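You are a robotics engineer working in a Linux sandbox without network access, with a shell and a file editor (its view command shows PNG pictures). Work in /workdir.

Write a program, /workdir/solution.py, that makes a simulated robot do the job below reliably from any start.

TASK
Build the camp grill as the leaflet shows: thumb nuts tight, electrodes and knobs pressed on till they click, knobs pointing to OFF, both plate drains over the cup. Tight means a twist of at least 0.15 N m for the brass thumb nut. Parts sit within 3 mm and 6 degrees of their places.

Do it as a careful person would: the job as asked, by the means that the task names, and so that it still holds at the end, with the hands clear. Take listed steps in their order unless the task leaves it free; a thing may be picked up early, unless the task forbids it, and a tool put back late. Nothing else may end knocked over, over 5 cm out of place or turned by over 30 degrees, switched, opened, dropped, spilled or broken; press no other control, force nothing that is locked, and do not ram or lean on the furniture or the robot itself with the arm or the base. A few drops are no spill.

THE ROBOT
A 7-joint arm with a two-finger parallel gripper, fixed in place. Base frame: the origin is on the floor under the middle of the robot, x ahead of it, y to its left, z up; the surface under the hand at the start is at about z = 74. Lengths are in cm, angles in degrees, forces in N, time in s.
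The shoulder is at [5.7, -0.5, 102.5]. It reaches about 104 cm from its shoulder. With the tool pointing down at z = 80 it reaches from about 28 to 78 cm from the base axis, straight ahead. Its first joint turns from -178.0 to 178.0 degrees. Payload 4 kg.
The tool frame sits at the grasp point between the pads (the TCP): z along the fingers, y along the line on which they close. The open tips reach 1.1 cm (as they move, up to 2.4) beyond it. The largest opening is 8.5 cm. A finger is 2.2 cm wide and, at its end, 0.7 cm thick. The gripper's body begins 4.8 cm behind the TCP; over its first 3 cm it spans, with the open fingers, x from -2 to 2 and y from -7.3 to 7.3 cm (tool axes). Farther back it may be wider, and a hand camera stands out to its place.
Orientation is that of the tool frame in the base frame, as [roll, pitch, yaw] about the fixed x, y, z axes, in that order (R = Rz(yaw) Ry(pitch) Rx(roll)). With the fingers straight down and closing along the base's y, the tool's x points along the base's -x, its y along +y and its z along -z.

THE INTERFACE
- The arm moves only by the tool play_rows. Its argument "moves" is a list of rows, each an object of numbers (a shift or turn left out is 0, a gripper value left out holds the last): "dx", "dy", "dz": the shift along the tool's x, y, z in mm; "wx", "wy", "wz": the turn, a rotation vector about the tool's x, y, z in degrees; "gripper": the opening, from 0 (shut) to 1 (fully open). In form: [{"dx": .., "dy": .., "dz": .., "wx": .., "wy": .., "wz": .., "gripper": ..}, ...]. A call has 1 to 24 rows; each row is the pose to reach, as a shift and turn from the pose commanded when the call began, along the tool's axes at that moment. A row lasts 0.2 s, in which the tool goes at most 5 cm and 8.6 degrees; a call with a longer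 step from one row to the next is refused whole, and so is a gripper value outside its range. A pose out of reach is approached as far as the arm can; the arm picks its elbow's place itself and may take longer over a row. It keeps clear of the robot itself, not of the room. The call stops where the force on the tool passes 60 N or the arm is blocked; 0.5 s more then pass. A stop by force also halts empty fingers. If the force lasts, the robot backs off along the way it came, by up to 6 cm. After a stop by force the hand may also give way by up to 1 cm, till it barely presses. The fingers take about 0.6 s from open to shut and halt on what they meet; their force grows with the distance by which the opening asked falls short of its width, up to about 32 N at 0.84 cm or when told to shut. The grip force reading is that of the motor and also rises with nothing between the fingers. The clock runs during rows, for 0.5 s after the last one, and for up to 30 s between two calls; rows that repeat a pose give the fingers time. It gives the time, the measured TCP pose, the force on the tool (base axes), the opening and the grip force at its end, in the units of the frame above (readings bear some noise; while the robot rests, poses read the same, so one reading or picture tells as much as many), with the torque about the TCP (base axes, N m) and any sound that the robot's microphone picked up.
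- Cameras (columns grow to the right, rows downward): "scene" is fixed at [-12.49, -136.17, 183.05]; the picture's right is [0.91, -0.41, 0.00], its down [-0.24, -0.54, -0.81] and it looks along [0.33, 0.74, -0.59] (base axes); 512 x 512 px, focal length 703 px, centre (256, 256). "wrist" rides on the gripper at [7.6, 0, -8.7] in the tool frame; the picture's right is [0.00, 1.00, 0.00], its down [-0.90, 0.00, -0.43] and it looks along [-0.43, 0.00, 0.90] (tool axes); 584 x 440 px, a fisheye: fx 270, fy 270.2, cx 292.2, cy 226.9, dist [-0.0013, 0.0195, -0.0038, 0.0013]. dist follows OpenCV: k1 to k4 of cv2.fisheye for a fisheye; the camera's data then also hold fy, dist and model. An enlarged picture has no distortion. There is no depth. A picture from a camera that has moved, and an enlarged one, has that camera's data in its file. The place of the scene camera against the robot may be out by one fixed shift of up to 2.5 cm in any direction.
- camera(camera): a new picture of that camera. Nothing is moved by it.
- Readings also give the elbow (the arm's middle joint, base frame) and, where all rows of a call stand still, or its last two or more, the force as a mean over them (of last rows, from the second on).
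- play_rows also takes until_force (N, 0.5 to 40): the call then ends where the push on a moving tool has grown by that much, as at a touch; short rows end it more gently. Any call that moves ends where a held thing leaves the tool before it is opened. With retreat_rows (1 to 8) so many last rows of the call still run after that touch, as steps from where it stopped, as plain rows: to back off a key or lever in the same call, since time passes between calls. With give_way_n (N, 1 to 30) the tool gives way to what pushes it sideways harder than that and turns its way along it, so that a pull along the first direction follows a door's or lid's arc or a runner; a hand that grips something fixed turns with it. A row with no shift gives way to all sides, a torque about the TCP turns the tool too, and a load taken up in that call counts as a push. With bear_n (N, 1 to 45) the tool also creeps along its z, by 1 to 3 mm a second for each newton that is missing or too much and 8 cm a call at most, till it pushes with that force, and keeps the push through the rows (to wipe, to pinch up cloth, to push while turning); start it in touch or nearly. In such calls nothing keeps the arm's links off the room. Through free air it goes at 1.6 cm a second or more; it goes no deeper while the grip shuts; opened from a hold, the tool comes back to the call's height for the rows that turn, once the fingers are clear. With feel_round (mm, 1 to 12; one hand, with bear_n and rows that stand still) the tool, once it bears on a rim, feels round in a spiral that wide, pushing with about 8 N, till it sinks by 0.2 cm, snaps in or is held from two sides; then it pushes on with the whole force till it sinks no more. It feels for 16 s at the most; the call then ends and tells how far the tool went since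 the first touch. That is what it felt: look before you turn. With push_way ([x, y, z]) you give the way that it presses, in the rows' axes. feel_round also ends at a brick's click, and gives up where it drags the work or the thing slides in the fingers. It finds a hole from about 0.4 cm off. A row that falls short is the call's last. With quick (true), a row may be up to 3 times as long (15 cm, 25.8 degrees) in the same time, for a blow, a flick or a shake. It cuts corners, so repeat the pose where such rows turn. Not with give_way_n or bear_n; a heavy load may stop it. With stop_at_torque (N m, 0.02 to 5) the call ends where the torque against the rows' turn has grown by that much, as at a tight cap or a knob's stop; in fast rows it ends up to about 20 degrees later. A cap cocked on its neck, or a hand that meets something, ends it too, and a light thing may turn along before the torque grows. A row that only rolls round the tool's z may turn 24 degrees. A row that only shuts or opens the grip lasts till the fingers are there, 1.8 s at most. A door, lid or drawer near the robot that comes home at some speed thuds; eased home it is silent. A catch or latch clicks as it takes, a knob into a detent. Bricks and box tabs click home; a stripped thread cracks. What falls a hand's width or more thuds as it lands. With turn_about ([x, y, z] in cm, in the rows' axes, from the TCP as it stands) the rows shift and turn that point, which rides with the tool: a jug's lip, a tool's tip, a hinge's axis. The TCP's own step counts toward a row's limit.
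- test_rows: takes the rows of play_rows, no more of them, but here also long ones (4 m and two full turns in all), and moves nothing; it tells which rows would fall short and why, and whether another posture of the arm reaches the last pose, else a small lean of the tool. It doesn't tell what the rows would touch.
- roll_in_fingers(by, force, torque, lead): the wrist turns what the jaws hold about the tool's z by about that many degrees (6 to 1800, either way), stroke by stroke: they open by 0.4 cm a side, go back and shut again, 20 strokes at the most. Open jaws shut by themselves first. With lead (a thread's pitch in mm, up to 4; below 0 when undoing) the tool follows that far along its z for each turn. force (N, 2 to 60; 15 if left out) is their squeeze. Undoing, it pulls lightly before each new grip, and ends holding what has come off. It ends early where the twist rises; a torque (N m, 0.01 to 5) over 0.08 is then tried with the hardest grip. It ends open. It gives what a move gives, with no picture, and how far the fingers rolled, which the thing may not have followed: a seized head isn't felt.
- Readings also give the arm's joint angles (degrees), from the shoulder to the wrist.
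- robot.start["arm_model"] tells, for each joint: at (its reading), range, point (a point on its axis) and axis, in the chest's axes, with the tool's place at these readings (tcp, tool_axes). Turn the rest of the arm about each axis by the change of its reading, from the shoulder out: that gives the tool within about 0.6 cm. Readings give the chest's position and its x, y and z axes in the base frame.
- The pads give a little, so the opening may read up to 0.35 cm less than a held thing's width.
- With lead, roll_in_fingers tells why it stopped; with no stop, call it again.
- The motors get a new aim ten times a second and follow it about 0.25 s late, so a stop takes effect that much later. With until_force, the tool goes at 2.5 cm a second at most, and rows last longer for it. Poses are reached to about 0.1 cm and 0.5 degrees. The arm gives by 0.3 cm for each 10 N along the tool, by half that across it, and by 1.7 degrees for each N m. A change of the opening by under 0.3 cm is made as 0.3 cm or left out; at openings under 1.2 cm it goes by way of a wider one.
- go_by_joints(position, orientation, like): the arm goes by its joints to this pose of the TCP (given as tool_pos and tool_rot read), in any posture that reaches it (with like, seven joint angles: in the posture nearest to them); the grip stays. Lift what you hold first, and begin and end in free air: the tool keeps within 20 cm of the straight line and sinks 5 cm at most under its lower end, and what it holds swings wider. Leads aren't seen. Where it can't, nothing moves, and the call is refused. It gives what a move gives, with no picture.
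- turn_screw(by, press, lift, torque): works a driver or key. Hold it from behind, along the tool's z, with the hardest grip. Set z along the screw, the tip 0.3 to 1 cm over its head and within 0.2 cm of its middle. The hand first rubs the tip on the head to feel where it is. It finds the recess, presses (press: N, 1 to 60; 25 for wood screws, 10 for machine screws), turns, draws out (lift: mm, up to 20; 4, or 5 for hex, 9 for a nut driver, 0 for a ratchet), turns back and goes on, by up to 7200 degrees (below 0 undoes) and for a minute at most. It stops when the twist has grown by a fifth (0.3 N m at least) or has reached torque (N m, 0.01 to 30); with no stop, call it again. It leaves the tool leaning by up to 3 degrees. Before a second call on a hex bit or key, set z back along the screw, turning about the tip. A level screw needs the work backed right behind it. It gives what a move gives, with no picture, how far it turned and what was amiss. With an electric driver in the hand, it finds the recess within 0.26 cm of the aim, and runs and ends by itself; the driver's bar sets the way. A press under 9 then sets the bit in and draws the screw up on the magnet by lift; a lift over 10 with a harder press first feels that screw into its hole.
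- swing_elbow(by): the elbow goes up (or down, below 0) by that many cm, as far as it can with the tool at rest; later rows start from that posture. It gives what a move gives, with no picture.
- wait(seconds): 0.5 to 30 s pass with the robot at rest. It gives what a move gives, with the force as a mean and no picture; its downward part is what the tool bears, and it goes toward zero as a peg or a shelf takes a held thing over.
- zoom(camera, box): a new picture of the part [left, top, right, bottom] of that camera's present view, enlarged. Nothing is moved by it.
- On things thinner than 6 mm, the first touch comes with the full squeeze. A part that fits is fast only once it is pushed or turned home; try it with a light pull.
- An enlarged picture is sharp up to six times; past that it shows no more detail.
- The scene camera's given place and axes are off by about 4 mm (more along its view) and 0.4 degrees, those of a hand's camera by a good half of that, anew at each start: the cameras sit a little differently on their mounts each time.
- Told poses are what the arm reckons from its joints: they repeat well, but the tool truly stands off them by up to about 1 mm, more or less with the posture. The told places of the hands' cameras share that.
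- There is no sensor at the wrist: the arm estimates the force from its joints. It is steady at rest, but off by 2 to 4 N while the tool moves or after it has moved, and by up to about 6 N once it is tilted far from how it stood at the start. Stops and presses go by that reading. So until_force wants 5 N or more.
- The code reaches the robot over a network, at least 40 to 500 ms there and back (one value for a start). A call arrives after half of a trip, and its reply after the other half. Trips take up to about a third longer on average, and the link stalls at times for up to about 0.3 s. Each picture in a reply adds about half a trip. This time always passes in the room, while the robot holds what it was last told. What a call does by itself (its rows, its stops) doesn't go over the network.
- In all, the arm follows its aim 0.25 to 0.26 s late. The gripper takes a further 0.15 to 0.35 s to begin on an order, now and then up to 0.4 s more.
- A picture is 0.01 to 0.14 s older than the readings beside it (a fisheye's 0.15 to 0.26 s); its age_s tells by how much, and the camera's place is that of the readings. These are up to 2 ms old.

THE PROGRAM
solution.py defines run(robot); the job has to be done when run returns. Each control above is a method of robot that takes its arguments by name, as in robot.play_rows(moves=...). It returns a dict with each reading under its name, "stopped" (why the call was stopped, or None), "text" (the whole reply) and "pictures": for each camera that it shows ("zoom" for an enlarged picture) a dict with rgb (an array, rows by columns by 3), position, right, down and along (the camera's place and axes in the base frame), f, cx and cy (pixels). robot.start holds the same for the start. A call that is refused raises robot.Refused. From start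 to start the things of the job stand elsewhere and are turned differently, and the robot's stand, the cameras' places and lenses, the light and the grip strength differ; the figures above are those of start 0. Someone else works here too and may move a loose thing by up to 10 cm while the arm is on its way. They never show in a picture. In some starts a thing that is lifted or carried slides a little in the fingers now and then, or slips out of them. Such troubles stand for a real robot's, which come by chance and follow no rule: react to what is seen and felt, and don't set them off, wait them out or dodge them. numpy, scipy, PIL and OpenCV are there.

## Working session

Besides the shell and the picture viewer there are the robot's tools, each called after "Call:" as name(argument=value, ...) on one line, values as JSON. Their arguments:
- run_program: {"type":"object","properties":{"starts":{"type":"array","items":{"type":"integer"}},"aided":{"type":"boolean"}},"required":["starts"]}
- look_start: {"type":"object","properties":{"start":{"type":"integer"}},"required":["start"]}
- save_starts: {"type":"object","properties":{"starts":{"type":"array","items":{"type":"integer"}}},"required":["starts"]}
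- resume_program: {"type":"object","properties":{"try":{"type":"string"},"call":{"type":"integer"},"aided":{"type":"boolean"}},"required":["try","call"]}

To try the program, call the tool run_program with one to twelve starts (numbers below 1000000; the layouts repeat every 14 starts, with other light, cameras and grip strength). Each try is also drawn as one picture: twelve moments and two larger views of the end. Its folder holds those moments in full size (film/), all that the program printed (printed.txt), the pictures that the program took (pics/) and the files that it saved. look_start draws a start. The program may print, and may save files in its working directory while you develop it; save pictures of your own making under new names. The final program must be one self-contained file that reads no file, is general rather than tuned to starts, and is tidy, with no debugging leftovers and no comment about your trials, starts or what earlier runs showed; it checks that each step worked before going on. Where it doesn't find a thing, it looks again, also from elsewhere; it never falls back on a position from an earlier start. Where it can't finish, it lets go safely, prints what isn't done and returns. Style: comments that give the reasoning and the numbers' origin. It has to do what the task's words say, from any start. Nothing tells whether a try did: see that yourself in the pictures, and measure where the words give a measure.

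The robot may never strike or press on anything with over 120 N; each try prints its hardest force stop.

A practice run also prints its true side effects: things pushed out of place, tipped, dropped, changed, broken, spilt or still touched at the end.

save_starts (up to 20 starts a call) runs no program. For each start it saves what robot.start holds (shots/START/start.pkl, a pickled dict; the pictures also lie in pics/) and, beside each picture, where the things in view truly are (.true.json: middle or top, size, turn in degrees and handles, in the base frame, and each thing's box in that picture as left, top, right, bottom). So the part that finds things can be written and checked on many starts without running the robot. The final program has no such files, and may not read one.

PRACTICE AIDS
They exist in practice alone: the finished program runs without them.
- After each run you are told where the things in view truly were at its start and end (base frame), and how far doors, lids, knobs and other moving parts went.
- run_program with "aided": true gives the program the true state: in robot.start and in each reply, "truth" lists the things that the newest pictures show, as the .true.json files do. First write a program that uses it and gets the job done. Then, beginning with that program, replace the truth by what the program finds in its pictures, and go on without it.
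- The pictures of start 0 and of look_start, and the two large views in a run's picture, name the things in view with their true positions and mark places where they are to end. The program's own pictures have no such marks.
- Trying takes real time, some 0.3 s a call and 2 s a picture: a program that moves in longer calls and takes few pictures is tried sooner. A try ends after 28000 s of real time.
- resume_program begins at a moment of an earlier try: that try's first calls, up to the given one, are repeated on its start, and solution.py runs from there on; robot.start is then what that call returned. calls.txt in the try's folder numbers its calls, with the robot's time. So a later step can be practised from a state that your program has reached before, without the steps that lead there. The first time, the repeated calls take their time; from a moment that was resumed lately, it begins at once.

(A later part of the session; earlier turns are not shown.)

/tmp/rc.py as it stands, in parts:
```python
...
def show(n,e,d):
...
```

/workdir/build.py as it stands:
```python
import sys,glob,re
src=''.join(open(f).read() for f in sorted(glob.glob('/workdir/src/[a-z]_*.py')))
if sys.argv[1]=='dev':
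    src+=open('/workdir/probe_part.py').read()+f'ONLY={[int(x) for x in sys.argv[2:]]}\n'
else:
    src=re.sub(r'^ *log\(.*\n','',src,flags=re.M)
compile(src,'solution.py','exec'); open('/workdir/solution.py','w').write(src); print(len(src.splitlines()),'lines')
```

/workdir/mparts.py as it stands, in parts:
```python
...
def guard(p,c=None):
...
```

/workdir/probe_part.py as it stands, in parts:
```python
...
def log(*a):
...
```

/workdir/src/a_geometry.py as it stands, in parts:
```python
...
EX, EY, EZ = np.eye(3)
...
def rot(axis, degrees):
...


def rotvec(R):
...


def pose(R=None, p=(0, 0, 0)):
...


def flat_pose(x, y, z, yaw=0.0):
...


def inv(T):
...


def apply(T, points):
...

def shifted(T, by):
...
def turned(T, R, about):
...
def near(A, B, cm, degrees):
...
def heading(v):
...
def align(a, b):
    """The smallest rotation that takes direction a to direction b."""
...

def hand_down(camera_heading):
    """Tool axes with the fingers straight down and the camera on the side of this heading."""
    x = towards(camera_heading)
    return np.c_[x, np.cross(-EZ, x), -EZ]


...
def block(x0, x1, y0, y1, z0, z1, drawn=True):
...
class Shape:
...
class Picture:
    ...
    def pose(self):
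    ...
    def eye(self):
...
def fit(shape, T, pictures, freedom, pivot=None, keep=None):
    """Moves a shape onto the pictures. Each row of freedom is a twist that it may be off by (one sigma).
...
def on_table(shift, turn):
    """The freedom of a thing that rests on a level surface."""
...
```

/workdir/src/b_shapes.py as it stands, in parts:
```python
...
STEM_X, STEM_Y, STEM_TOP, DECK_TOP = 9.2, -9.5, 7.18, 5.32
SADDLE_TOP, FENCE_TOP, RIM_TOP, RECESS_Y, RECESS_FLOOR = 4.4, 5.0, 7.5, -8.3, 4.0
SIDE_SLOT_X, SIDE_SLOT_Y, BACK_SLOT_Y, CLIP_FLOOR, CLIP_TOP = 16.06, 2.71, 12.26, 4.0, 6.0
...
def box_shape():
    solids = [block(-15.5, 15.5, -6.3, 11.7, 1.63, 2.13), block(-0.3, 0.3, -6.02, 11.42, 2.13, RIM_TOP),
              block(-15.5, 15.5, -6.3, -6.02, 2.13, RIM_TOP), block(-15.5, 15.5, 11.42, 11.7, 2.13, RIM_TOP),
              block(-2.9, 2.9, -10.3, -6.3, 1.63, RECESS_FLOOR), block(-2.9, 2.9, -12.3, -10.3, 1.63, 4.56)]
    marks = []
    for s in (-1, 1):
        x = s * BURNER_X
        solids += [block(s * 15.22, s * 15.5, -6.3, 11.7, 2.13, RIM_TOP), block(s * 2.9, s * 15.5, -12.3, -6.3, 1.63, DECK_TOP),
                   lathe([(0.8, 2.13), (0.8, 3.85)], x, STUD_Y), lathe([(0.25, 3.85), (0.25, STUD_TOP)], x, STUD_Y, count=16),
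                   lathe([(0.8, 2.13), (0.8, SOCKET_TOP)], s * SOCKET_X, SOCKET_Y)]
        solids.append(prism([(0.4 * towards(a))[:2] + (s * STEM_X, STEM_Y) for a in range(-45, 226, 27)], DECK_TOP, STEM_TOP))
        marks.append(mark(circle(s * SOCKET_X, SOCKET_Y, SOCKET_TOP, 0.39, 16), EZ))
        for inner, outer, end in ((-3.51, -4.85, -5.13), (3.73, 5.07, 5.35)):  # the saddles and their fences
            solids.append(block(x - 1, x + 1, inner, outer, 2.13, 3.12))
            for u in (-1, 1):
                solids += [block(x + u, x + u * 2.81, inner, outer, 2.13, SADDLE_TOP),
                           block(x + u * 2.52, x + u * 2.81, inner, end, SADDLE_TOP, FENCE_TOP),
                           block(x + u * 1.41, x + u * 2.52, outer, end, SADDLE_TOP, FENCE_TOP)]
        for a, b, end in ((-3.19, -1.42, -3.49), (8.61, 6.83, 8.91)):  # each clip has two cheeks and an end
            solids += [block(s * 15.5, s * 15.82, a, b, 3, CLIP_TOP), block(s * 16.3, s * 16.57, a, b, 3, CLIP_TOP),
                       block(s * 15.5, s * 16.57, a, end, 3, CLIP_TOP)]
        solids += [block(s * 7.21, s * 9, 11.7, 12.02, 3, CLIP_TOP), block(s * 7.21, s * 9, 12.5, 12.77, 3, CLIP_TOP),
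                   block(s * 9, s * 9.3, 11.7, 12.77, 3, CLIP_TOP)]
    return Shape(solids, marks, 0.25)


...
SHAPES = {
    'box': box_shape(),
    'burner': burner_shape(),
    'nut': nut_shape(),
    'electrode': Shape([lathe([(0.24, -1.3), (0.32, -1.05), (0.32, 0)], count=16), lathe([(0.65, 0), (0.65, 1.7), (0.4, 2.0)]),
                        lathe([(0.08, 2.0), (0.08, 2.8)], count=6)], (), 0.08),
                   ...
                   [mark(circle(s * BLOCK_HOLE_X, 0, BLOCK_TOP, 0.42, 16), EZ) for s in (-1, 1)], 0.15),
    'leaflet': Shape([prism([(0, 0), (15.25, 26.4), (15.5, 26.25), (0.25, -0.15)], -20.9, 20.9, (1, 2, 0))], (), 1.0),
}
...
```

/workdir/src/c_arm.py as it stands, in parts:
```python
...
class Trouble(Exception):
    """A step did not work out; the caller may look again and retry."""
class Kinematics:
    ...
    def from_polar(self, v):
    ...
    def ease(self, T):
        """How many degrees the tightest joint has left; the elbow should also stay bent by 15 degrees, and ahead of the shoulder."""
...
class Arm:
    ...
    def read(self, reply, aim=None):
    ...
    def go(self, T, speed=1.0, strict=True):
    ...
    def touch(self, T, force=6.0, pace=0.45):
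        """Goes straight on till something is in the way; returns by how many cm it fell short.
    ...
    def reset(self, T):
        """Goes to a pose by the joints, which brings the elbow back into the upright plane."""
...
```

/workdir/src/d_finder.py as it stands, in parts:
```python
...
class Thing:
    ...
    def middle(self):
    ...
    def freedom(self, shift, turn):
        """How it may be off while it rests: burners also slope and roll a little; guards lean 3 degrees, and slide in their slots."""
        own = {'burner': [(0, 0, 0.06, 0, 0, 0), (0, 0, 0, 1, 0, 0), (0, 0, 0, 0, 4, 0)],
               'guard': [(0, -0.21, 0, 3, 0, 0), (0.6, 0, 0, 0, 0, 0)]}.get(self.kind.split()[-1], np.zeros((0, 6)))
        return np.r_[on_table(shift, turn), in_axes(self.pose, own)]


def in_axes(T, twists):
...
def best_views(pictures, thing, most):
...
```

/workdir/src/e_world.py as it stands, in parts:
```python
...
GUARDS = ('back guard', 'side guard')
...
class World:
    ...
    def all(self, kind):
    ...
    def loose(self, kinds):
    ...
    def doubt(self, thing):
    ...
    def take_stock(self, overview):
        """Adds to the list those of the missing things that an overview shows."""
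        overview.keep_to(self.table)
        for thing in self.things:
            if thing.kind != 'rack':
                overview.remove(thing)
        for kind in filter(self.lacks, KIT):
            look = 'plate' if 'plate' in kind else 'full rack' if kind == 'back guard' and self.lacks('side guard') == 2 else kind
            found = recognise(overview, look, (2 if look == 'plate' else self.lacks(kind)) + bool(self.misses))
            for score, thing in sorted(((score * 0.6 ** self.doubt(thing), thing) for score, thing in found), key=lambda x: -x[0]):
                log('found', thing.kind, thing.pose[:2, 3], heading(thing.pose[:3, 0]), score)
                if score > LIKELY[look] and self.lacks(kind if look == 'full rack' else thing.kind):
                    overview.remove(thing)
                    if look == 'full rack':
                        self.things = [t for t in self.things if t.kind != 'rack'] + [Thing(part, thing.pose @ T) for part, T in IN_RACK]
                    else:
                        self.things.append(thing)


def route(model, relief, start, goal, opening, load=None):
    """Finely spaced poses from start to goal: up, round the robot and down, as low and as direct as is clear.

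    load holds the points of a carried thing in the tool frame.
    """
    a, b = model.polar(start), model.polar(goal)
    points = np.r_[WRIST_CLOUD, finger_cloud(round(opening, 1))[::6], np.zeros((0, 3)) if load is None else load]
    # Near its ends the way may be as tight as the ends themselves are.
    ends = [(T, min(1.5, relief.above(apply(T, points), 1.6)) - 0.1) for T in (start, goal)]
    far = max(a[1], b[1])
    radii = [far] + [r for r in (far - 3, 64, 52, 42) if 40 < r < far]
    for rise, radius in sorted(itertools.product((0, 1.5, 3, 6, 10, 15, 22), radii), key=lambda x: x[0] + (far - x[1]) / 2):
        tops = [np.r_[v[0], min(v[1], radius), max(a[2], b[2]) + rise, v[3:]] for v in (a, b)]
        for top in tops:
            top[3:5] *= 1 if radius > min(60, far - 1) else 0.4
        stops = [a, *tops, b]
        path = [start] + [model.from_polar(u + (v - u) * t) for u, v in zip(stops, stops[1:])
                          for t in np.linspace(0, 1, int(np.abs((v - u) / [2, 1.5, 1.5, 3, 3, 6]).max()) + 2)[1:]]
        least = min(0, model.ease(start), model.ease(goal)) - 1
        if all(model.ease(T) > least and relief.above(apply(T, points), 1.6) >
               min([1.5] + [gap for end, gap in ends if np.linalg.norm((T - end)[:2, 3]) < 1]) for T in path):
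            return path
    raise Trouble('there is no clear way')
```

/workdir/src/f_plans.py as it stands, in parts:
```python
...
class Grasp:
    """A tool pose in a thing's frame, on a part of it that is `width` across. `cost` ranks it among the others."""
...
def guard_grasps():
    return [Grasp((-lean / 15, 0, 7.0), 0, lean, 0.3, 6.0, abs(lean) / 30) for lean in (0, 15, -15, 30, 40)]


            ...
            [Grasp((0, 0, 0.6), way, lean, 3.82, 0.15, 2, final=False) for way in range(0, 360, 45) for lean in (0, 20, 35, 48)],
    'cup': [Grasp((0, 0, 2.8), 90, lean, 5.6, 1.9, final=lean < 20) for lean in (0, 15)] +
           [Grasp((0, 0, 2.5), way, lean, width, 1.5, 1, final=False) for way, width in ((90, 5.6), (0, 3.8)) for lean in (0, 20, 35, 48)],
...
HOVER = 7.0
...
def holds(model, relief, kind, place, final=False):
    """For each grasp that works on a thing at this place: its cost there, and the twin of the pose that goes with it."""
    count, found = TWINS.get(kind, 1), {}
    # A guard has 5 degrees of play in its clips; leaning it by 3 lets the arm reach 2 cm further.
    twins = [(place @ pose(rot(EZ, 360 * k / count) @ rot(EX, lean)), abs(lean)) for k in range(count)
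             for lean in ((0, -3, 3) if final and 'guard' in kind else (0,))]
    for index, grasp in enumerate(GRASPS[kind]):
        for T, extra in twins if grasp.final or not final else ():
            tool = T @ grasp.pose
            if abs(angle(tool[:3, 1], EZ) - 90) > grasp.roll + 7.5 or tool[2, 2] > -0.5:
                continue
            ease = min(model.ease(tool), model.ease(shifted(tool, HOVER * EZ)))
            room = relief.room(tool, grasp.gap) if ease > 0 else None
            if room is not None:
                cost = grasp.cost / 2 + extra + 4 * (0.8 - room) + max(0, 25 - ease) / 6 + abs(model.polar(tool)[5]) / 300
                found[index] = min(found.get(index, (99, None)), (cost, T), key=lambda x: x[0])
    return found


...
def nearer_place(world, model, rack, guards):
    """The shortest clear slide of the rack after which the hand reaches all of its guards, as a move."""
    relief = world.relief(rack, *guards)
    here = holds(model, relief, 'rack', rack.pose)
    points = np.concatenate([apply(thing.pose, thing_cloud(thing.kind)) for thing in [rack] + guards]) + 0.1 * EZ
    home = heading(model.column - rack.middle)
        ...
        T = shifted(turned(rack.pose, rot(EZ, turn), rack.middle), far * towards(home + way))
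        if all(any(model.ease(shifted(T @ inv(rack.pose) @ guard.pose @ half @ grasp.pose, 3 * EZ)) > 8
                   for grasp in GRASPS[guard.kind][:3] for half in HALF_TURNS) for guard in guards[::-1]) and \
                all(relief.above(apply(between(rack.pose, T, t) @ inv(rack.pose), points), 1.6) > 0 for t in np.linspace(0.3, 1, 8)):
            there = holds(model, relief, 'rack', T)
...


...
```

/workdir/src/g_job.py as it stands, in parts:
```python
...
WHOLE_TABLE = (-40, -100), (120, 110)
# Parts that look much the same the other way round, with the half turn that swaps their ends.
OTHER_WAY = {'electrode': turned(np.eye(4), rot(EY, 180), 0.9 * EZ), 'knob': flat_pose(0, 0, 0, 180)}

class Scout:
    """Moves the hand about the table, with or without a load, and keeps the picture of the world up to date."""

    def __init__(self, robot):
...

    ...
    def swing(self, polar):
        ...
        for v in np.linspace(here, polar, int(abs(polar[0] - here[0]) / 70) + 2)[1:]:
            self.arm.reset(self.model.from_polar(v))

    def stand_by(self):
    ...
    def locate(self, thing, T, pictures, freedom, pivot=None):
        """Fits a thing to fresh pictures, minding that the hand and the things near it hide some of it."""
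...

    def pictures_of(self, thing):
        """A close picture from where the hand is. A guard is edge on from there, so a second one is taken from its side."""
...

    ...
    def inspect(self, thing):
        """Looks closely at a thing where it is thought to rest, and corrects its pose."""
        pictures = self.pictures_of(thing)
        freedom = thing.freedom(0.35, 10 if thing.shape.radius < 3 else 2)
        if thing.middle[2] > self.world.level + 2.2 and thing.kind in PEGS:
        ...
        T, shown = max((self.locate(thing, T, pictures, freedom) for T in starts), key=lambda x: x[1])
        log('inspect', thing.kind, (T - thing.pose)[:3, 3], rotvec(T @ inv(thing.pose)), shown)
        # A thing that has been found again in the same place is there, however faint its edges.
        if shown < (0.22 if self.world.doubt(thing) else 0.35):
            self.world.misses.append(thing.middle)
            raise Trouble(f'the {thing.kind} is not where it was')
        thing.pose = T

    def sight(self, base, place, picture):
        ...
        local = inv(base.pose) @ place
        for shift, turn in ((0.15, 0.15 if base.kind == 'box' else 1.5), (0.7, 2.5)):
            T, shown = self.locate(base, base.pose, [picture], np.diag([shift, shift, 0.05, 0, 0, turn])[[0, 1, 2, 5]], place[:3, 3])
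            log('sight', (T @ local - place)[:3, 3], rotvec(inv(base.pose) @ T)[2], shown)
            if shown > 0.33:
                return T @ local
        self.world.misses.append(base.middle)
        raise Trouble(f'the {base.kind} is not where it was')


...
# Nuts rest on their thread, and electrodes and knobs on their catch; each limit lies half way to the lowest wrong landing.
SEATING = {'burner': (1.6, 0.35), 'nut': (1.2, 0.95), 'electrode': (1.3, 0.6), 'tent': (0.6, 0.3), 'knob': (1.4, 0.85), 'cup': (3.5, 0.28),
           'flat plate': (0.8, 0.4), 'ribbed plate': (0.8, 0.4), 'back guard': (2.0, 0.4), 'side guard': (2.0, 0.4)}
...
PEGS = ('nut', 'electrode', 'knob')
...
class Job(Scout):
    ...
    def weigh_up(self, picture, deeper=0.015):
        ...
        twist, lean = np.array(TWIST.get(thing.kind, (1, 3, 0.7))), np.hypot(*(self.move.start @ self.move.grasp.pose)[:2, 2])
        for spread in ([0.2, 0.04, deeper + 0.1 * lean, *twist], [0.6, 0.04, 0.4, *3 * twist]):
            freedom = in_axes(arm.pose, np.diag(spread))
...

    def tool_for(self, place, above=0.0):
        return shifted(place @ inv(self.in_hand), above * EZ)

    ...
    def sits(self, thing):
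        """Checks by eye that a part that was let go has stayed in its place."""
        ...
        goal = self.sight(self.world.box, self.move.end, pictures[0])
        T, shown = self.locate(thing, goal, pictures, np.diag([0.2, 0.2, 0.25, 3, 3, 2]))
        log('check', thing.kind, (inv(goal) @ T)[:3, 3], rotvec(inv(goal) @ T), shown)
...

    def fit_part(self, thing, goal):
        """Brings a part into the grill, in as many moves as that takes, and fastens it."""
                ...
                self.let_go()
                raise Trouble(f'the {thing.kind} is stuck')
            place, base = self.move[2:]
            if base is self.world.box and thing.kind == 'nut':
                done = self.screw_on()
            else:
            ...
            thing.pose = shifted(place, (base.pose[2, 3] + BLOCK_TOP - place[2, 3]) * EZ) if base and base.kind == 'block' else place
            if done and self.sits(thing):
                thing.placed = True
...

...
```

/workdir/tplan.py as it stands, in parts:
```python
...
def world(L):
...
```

View /tmp/m.png

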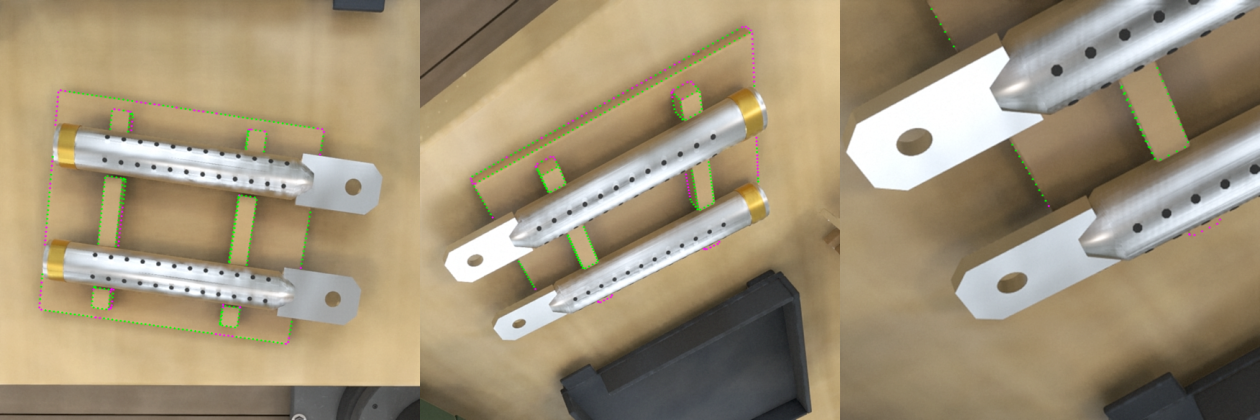

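```bash
cd /workdir
python3 - <<'E'
def sub(p,*pairs):
    s=open(p).read()
    for a,b in pairs:
        assert s.count(a)==1,(p,a,s.count(a))
        s=s.replace(a,b)
    open(p,'w').write(s)
open('edit.py','w').write('''def sub(p,*pairs):
    s=open(p).read()
    for a,b in pairs:
        assert s.count(a)==1,(p,a,s.count(a))
        s=s.replace(a,b)
    open(p,'w').write(s)
def between(p,a,b,new):
    s=open(p).read(); i=s.index(a); j=s.index(b,i+1) if b else len(s)
    open(p,'w').write(s[:i]+new+s[j:])
''')
from edit import *
sub('src/b_shapes.py',
("4.4, 5.0, 7.5, -8.3, 4.0","4.4, 5.0, 7.5, -8.73, 3.4"),
("block(-2.9, 2.9, -10.3, -6.3, 1.63, RECESS_FLOOR), block(-2.9, 2.9, -12.3, -10.3, 1.63, 4.56)]",
 "block(-2.9, 2.9, -10.75, -6.72, 1.63, RECESS_FLOOR), block(-2.9, 2.9, -12.3, -10.75, 1.63, 4.58),\n              block(-2.9, 2.9, -6.72, -6.3, 1.63, 4.58)]"),
("    'leaflet': Shape(","""    'cradle': Shape([block(-5, 5, -6, 6, 0, 0.55)] + [block(a, b, y - 0.4, y + 0.4, 0.55, 1.38) for y in (-3, 3)
                                                      for a, b in ((-4.4, -3.47), (-1.55, 1.55), (3.47, 4.4))], (), 0.2),
    'leaflet': Shape("""))
sub('src/e_world.py',
("            if thing.kind != 'rack':\n","            if thing.kind not in ('rack', 'cradle'):\n"),
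("""                    else:
                        self.things.append(thing)
""","""                    else:
                        self.things.append(thing)
        # Wood on wood hardly shows, but a burner that lies high tells where its cradle is, but for which of two notches.
        for burner in self.loose(['burner']):
            if burner.middle[2] > self.level + 1.2 and not self.all('cradle'):
                T = flat_pose(*burner.pose[:2, 3], self.level, heading(burner.pose[:3, 0]))
                views = best_views(overview.pictures, burner, 4)
                fits = [fit(SHAPES['cradle'], T @ flat_pose(x, -1.66, 0), views, on_table(0.15, 0.5)) for x in (-2.5, 2.5)]
                log('cradle', [(T[:2, 3], shown) for T, shown in fits])
                self.things.append(Thing('cradle', max(fits, key=lambda x: x[1])[0]))
"""))
sub('src/f_plans.py',
("Grasp((0, 0, 2.8), 90, lean, 5.6, 1.9, final=lean < 20) for lean in (0, 15)]","Grasp((0, 0, 3.0), 90, lean, 5.6, 2.3) for lean in (0, 12)]"),
("lean, 0.3, 6.0, abs(lean) / 30) for","lean, 0.3, 6.0, abs(lean) / 30, slack=1.9) for"),
("""    # A guard has 5 degrees of play in its clips; leaning it by 3 lets the arm reach 2 cm further.
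    twins = [(place @ pose(rot(EZ, 360 * k / count) @ rot(EX, lean)), abs(lean)) for k in range(count)
             for lean in ((0, -3, 3) if final and 'guard' in kind else (0,))]
""","""    # A guard has 4 degrees of play in its rack and its clips; leaning it by 3 lets the arm reach 2 cm further.
    place, leans = (upright(place), (0, -3, 3)) if kind in GUARDS else (place, (0,))
    twins = [(place @ pose(rot(EZ, 360 * k / count) @ rot(EX, lean)), abs(lean)) for k in range(count) for lean in leans]
"""),
("""        if all(any(model.ease(shifted(T @ inv(rack.pose) @ guard.pose @ half @ grasp.pose, 3 * EZ)) > 8
""","""        if all(any(model.ease(shifted(T @ inv(rack.pose) @ upright(guard.pose) @ half @ grasp.pose, HOVER * EZ)) > 0
"""))
sub('src/a_geometry.py',
("def hand_down(","def upright(T):\n    return pose(align(T[:3, 2], EZ) @ T[:3, :3], T[:3, 3])\n\n\ndef hand_down("))
sub('src/g_job.py',
("'cup': (3.5, 0.28)","'cup': (2.1, 0.6)"),
("""            self.arm.reset(self.model.from_polar(v))
""","""            for further in (0, 7, 14):  # with the elbow further ahead there is more room round the robot's own stand
                try:
                    self.arm.reset(self.model.from_polar(v + (0, further, 0, 0, 0, 0)))
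                    break
                except self.arm.robot.Refused:
                    log('refused', v, further)
"""),
("""        for shift, turn in ((0.15, 0.15 if base.kind == 'box' else 1.5), (0.7, 2.5)):
            T, shown = self.locate(base, base.pose, [picture], np.diag([shift, shift, 0.05, 0, 0, turn])[[0, 1, 2, 5]], place[:3, 3])
            log('sight', (T @ local - place)[:3, 3], rotvec(inv(base.pose) @ T)[2], shown)
            if shown > 0.33:
                return T @ local
        self.world.misses.append(base.middle)
        raise Trouble(f'the {base.kind} is not where it was')
""","""        spreads = (0.15, 0.15, 0.05, 0, 0, 0.15 if base.kind == 'box' else 1.5), (0.7, 0.7, 0.05, 0, 0, 2.5)
        T, shown = self.locate_widening(base, base.pose, [picture], [np.diag(x)[[0, 1, 2, 5]] for x in spreads], place[:3, 3])
        log('sight', (T @ local - place)[:3, 3], rotvec(inv(base.pose) @ T)[2], shown)
        if shown < 0.22:
            self.world.misses.append(base.middle)
            raise Trouble(f'the {base.kind} is not where it was')
        return T @ local
"""),
("""    def pictures_of(self, thing):""","""    def locate_widening(self, thing, T, pictures, freedoms, pivot=None):
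        \"\"\"Tries the wider of two freedoms only where the narrow one fits poorly; in a good fit half or more of the edges show.\"\"\"
        narrow = self.locate(thing, T, pictures, freedoms[0], pivot)
        wide = self.locate(thing, T, pictures, freedoms[1], pivot) if narrow[1] < 0.45 else narrow
        return wide if wide[1] > narrow[1] + 0.06 else narrow

    def pictures_of(self, thing):"""))
between('src/g_job.py',"        for spread in ([0.2, 0.04, deeper","    def tool_for","""        spreads = [0.2, 0.04, deeper + 0.1 * lean, *twist], [0.6, 0.08, 0.4, *3 * twist]
        T, shown = self.locate_widening(thing, arm.pose @ self.in_hand, [picture], [in_axes(arm.pose, np.diag(x)) for x in spreads],
                                        apply(arm.pose, pinch))
        log('in hand', apply(inv(arm.pose) @ T @ inv(self.in_hand), pinch) - pinch, rotvec(inv(arm.pose) @ T @ inv(self.in_hand)), shown, self.sag)
        if shown > 0.25:
            self.in_hand = inv(arm.pose) @ T

""")
between('src/g_job.py',"        T, shown = self.locate(thing, goal, pictures, np.diag([0.2, 0.2, 0.25","    def fit_part","""        spread = np.diag([0.2, 0.2, 0.25, 3, 3, 2])
        thing.pose, shown = self.locate_widening(thing, goal, pictures, [spread, 3 * spread])
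        log('check', thing.kind, (inv(goal) @ thing.pose)[:3, 3], rotvec(inv(goal) @ thing.pose), shown)
        if shown < 0.22:
            self.world.misses.append(thing.middle)
            raise Trouble(f'the {thing.kind} has not stayed in its place')
        return near(goal, thing.pose, 0.33, 5)

""")
sub('src/g_job.py',("            if done and self.sits(thing):","            if done and (thing.kind in ('nut', 'electrode') or self.sits(thing)):"),
("""                raise Trouble(f'the {thing.kind} is stuck')
""","""                raise Trouble(f'the {thing.kind} is stuck')
            elif thing.kind == 'knob':  # it has left OFF, and its stem with it
                self.arm.go(self.tool_for(self.move.end), 0.1)
"""))
E
cat tfind.py tplan.py | cut -c1-200
```

```text
from dev import *
import time,dev
SC=[]
dev.log=lambda *a:SC.append(f'{a[1][:3]} {a[4]:.2f}')
N={'box':'green fire box','flat plate':'flat','ribbed plate':'ribbed','tent':'tent','knob':'knob','burner':'burner','cup':'cup','side guard':'side wind','back guard':'back wind','nut':'nut','electrode
PER={'tent':180,'cup':180,'side guard':180,'back guard':180,'nut':60}
for L in map(int,sys.argv[1:]):
    pics,start=survey(L); t0=time.time(); cal=pickle.load(open('cal14.pkl','rb'))[L]; SC.clear()
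    for p in pics: p.mount=cal[1]
    wood=wood_colour(pics); O=Overview(pics,(-40,-100),(120,110),cal[0][2,3],wood)
    s=recognise(O,'box',1)[0][0]
    W=World(Thing('box',cal[0]),wood,O); W.take_stock(O); print(L,f'box {s:.2f}',*SC,end=' ')
    for th in W.things:
        tr=[t for t in start['truth'] if N.get(th.kind,'zz') in t['name']]
        if not tr: continue
        k=th.kind
        t=min(tr,key=lambda t:np.linalg.norm(th.pose[:2,3]-t['centre'][:2])); d=np.linalg.norm(th.pose[:2,3]-t['centre'][:2])
        y=heading(th.pose[:3,2 if k=='electrode' else 0]); dy=wrap(y+180*(k=='electrode')-t['yaw'],PER.get(th.kind,360))
        if (d>.7 or abs(dy)>12) and not (k=='knob' and d>3): print(f'[{th.kind} {d:.1f} {dy:.0f}]',end='')
    print([k for k in KIT if W.lacks(k)],round(time.time()-t0,1))
    for t in W.things: t.shape=None
    pickle.dump(W,open(f'W{L}.pkl','wb'))
    print('   rest:',{k[:4]:round(max([x[0] for x in recognise(O,k,1)],default=0),2) for k in ('plate','tent','knob','burner','cup','nut','electrode','side guard')},flush=True)
from dev import *
import time
def world(L):
    W=pickle.load(open(f'W{L}.pkl','rb'))
    for t in W.things: t.shape=SHAPES[t.kind]
    return W
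if __name__=='__main__':
  for L in map(int,sys.argv[1:]):
    R,start=rec(L); K=Kinematics(start); W=world(L); t0=time.time(); B=W.box.pose; print(L,end=' ')
    for name,places in STEPS.items():
        places=list(places)
        if 'guards' in name:
            gs=W.loose(GUARDS); rack=W.all('rack')[0]
            if pair_up(W,K,places)[-1][0]>=99:
                try:
                    m=nearer_place(W,K,rack,gs); D=m.end@inv(m.start); print('RACK',(m.end-m.start)[:2,3],round(heading(D[:3,0])),end=' ')
                    for t in gs+[rack]: t.pose=D@t.pose
                except Trouble as e: print('[',e,']',end='')
        while places:
            ps=pair_up(W,K,places); _,t,i=ps[-1] if 'flat plate' in dict(places) and ps[-1][0]<99 else ps[0]; c,ch=plan(W,K,t,B@places[i][1])
            print(f'{t.kind[:3]} {c:.0f}:'+'>'.join(str(GRASPS[t.kind].index(m.grasp)) for m in ch) if ch else f'[{t.kind} FAIL here={len(holds(K,W.relief(t),t.kind,t.pose))}]',end=' ')
            t.pose=B@places.pop(i)[1]; t.placed=True
    print(round(time.time()-t0),flush=True)
```

```bash
cd /workdir && sed -i "s|dev.log=lambda \*a:SC.append(f'{a\[1\]\[:3\]} {a\[4\]:.2f}')|dev.log=lambda *a:SC.append(f'{a[1][:3]} {a[4]:.2f}' if a[0]=='found' else 'CR '+str([(x[0].round(0).tolist(),round(x[1],2)) for x in a[1]]))|; /rest:/d" tfind.py && (python3 tfind.py 0 1 2 3 4 5 6 > o1.txt & python3 tfind.py 7 8 9 10 11 12 13 > o2.txt; wait; cat o1.txt o2.txt | sed -E 's/(lea|fla|rib|ful|ten|kno|bur|cup|blo) 0\.[0-9]+ //g'; python3 tplan.py 0 1 2 3 4 5 6 > o1.txt & python3 tplan.py 7 8 9 10 11 12 13 > o2.txt; wait; cat o1.txt o2.txt)
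```

```text
0 box 0.42 nut 0.36 nut 0.29 ele 0.28 ele 0.25 CR [([41.0, 35.0], 0.0), ([36.0, 35.0], 0.0)] [] 28.2
1 box 0.50 nut 0.45 nut 0.38 ele 0.15 ele 0.11 CR [([18.0, 48.0], 0.0), ([14.0, 46.0], 0.0)] [] 28.7
2 box 0.45 nut 0.38 nut 0.33 ele 0.23 ele 0.10 CR [([40.0, 38.0], 0.0), ([35.0, 39.0], 0.0)] [] 28.9
3 box 0.43 nut 0.47 nut 0.43 ele 0.22 ele 0.20 CR [([37.0, 55.0], 0.0), ([32.0, 56.0], 0.0)] [] 27.0
4 box 0.43 nut 0.43 nut 0.40 ele 0.31 ele 0.12 CR [([37.0, 42.0], 0.0), ([32.0, 42.0], 0.0)] [] 27.1
5 box 0.53 nut 0.44 nut 0.42 ele 0.26 ele 0.16 [] 27.0
6 box 0.48 nut 0.44 nut 0.41 ele 0.23 ele 0.20 CR [([47.0, 22.0], 0.0), ([42.0, 22.0], 0.0)] [] 47.6
7 box 0.43 nut 0.47 nut 0.42 ele 0.22 ele 0.14 [] 27.7
8 box 0.42 nut 0.34 nut 0.33 ele 0.26 ele 0.18 CR [([41.0, 33.0], 0.0), ([36.0, 32.0], 0.0)] [] 25.6
9 box 0.51 nut 0.45 nut 0.41 ele 0.26 ele 0.17 CR [([49.0, 31.0], 0.0), ([45.0, 34.0], 0.0)] [back guard 1.2 -1][side guard 1.0 -1][side guard 1.0 -1][electrode 1.4 -178][] 27.7
10 box 0.35 nut 0.34 nut 0.25 ele 0.17 ele 0.09 CR [([37.0, 32.0], 0.0), ([32.0, 31.0], 0.0)] [burner 0.8 5][nut 0.1 -14][] 25.3
11 box 0.48 nut 0.35 nut 0.30 ele 0.27 ele 0.26 [] 28.2
12 box 0.39 nut 0.41 nut 0.37 ele 0.24 ele 0.17 CR [([31.0, 53.0], 0.0), ([26.0, 52.0], 0.0)] [] 27.6
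13 box 0.45 nut 0.43 nut 0.36 ele 0.10 ele 0.08 [nut 0.3 -25][] 26.7
0 bur 8:0 bur 14:4 nut 6:0 nut 6:0 ele 16:9>3 ele 21:18>3 ten 10:18 ten 13:16 kno 9:0 kno 9:0 cup 9:0 rib 11:0 fla 8:0 bac 8:0 sid 8:0 sid 9:2 17
1 bur 7:0 bur 8:0 nut 6:0 nut 10:0 ele 14:2>14 ele 20:4>0 ten 9:8 ten 10:0 kno 8:1 kno 15:2>0 cup 6:0 fla 9:6 rib 8:0 bac 8:0 sid 10:0 sid 10:1 14
2 bur 9:12 bur 9:4 nut 8:0 nut 9:0 ele 12:0 ele 14:1 ten 9:8 ten 10:18 kno 8:0 kno 9:3 cup 8:0 fla 6:0 rib 6:0 bac 7:0 sid 10:0 sid 9:1 10
3 bur 8:4 bur 10:20 nut 6:0 nut 6:0 ele 14:0 ele 16:4>3 ten 11:18 ten 12:18 kno 7:0 kno 10:0 cup 7:0 fla 12:10 rib 7:0 RACK [-4.896 -6.327] 45 bac 10:1 sid 10:2 sid 10:3 13
4 bur 8:4 bur 9:12 nut 6:0 nut 6:0 ele 13:0 ele 13:1 ten 10:18 ten 11:18 kno 8:3 kno 9:0 cup 17:3>0 fla 10:0 rib 7:0 bac 9:0 sid 8:1 sid 10:2 12
5 bur 7:0 bur 7:0 nut 6:0 nut 17:4>0 ele 19:4>3 ele 21:6>3 ten 10:18 ten 10:18 kno 7:0 kno 8:1 cup 6:0 rib 10:5 fla 7:0 bac 10:1 sid 13:3 sid 15:1 15
6 bur 6:0 bur 8:0 nut 6:0 nut 15:3>0 ele 14:1 ele 16:4>3 ten 15:11 ten 9:8 kno 8:0 kno 8:0 cup 8:0 fla 17:25 rib 13:4 sid 8:0 sid 6:0 bac 6:0 19
7 bur 6:0 bur 9:8 nut 6:0 nut 14:2>0 ele 16:4>3 ele 18:6>3 ten 9:0 ten 10:18 kno 8:0 kno 9:3 cup 7:0 fla 14:10 rib 6:0 sid 6:0 sid 8:0 bac 6:0 16
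8 bur 8:0 bur 9:41 nut 7:0 nut 16:3>0 ele 16:4>3 ele 18:6>3 ten 9:8 ten 10:18 kno 8:0 kno 12:0 cup 12:1 fla 6:0 rib 6:0 bac 6:0 sid 8:0 sid 7:0 15
9 bur 9:0 bur 9:12 nut 6:0 nut 7:0 ele 17:4>3 ele 18:5>3 ten 9:0 ten 10:16 kno 8:0 kno 10:1 cup 7:0 fla 7:0 rib 6:0 sid 10:1 bac 8:1 sid 10:2 13
10 bur 9:0 bur 15:6 nut 6:0 nut 14:2>0 ele 13:1 ele 19:7>3 ten 9:8 ten 9:16 kno 8:0 kno 9:0 cup 8:0 fla 7:0 rib 6:0 bac 8:0 sid 8:0 sid 9:2 17
11 bur 7:0 bur 14:2 nut 6:0 nut 6:0 ele 18:4>3 ele 18:4>0 ten 9:0 ten 10:18 kno 8:4 kno 8:0 cup 19:9>0 rib 7:0 fla 7:5 bac 10:2 sid 12:1 sid 10:3 15
12 bur 9:12 bur 10:6 nut 6:0 nut 6:0 ele 17:4>3 ele 18:10>3 ten 10:18 ten 13:18 kno 7:3 kno 8:0 cup 9:1 fla 12:3 rib 6:0 RACK [ -0.348 -19.997] 0 bac 8:0 sid 10:0 sid 12:2 13
13 bur 6:0 bur 11:21 nut 15:3>0 nut 18:4>0 ele 12:0 ele 18:1>14 ten 10:0 ten 10:18 kno 6:3 kno 7:0 cup 6:0 rib 11:1 fla 7:5 bac 8:0 sid 10:0 sid 9:1 15
```

```bash
cd /workdir && python3 - <<'E'
from edit import *
between('src/e_world.py',"        # Wood on wood hardly shows","\n\ndef route","")
sub('src/d_finder.py',("(0, 0, 0, 1, 0, 0), (0, 0, 0, 0, 4, 0)]","(0, 0, 0, 2, 0, 0), (0, 0, 0, 0, 4, 0)]"))
between('src/g_job.py',"# Parts that look much the same","\n\nclass Scout","""# What a part may be mistaken for from afar: itself with its ends swapped, or a burner on the table for one in its cradle.
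DOUBLES = {'electrode': [turned(np.eye(4), rot(EY, 180), 0.9 * EZ)], 'knob': [flat_pose(0, 0, 0, 180)],
           'burner': [pose(rot(EX, 4 * s), 0.58 * s * EZ) for s in (-1, 1)]}
""")
between('src/g_job.py',"        pictures = self.pictures_of(thing)\n        freedom","        log('inspect'","""        world, pictures = self.world, self.pictures_of(thing)
        freedom, starts = thing.freedom(0.35, 10 if thing.shape.radius < 3 else 2), [thing.pose]
        if thing.middle[2] < world.level + 1.8:
            doubles = [thing.pose @ T for T in DOUBLES.get(thing.kind, ())]
            starts += [T for T in doubles if 0.5 < apply(T, thing.shape.middle)[2] - world.level < 1.8]
        elif thing.kind in PEGS:
            freedom = np.r_[freedom, [(0, 0, 0.2, 0, 0, 0)]]
        T, shown = max((self.locate(thing, T, pictures, freedom) for T in starts), key=lambda x: x[1])
""")
sub('src/g_job.py',("""        if shown < (0.22 if self.world.doubt(thing) else 0.35):
            self.world.misses.append(thing.middle)
            raise Trouble(f'the {thing.kind} is not where it was')
        thing.pose = T
""","""        if shown < (0.22 if world.doubt(thing) else 0.35):
            world.misses.append(thing.middle)
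            raise Trouble(f'the {thing.kind} is not where it was')
        thing.pose = T
        # Wood on wood hardly shows from afar; but a burner that lies high tells where its cradle is, but for which of two notches.
        if thing.kind == 'burner' and 1.2 < thing.middle[2] - world.level < 1.8 and not world.all('cradle'):
            cradle = Thing('cradle', flat_pose(*T[:2, 3], world.level, heading(T[:3, 0])))
            fits = [self.locate(cradle, cradle.pose @ flat_pose(x, -1.66, 0), pictures, on_table(0.15, 0.5)) for x in (-2.5, 2.5)]
            log('cradle', [(T[:2, 3], shown) for T, shown in fits])
            cradle.pose = max(fits, key=lambda x: x[1])[0]
            world.things.append(cradle)
"""))
E
python3 build.py dev
```

```text
1952 lines
```

```bash
cd /workdir && ls && wc -l src/*.py solution.py
```

```text
W0.pkl
W1.pkl
W10.pkl
W11.pkl
W12.pkl
W13.pkl
W2.pkl
W3.pkl
W4.pkl
W5.pkl
W6.pkl
W7.pkl
W8.pkl
W9.pkl
__pycache__
base.py
box_fit.pkl
build.py
cal14.pkl
dev.py
edit.py
harness.py
mbox.py
mont.py
mparts.py
o1.txt
o2.txt
old_kin.py
pics
probe1.py
probe2.py
probe3.py
probe4.py
probe5.py
probe6.py
probe_part.py
runs
shots
solution.py
src
start0
t.py
t2.py
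tfake.py
tfind.py
tmap.py
tplan.py
tri.py
view.py
world0.pkl
world1.pkl
world10.pkl
world11.pkl
world12.pkl
world13.pkl
world2.pkl
world3.pkl
world4.pkl
world5.pkl
world6.pkl
world7.pkl
world8.pkl
world9.pkl
   406 src/a_geometry.py
   151 src/b_shapes.py
   170 src/c_arm.py
   293 src/d_finder.py
   139 src/e_world.py
   160 src/f_plans.py
   549 src/g_job.py
    17 src/z_run.py
  1952 solution.py
  3837 total
```

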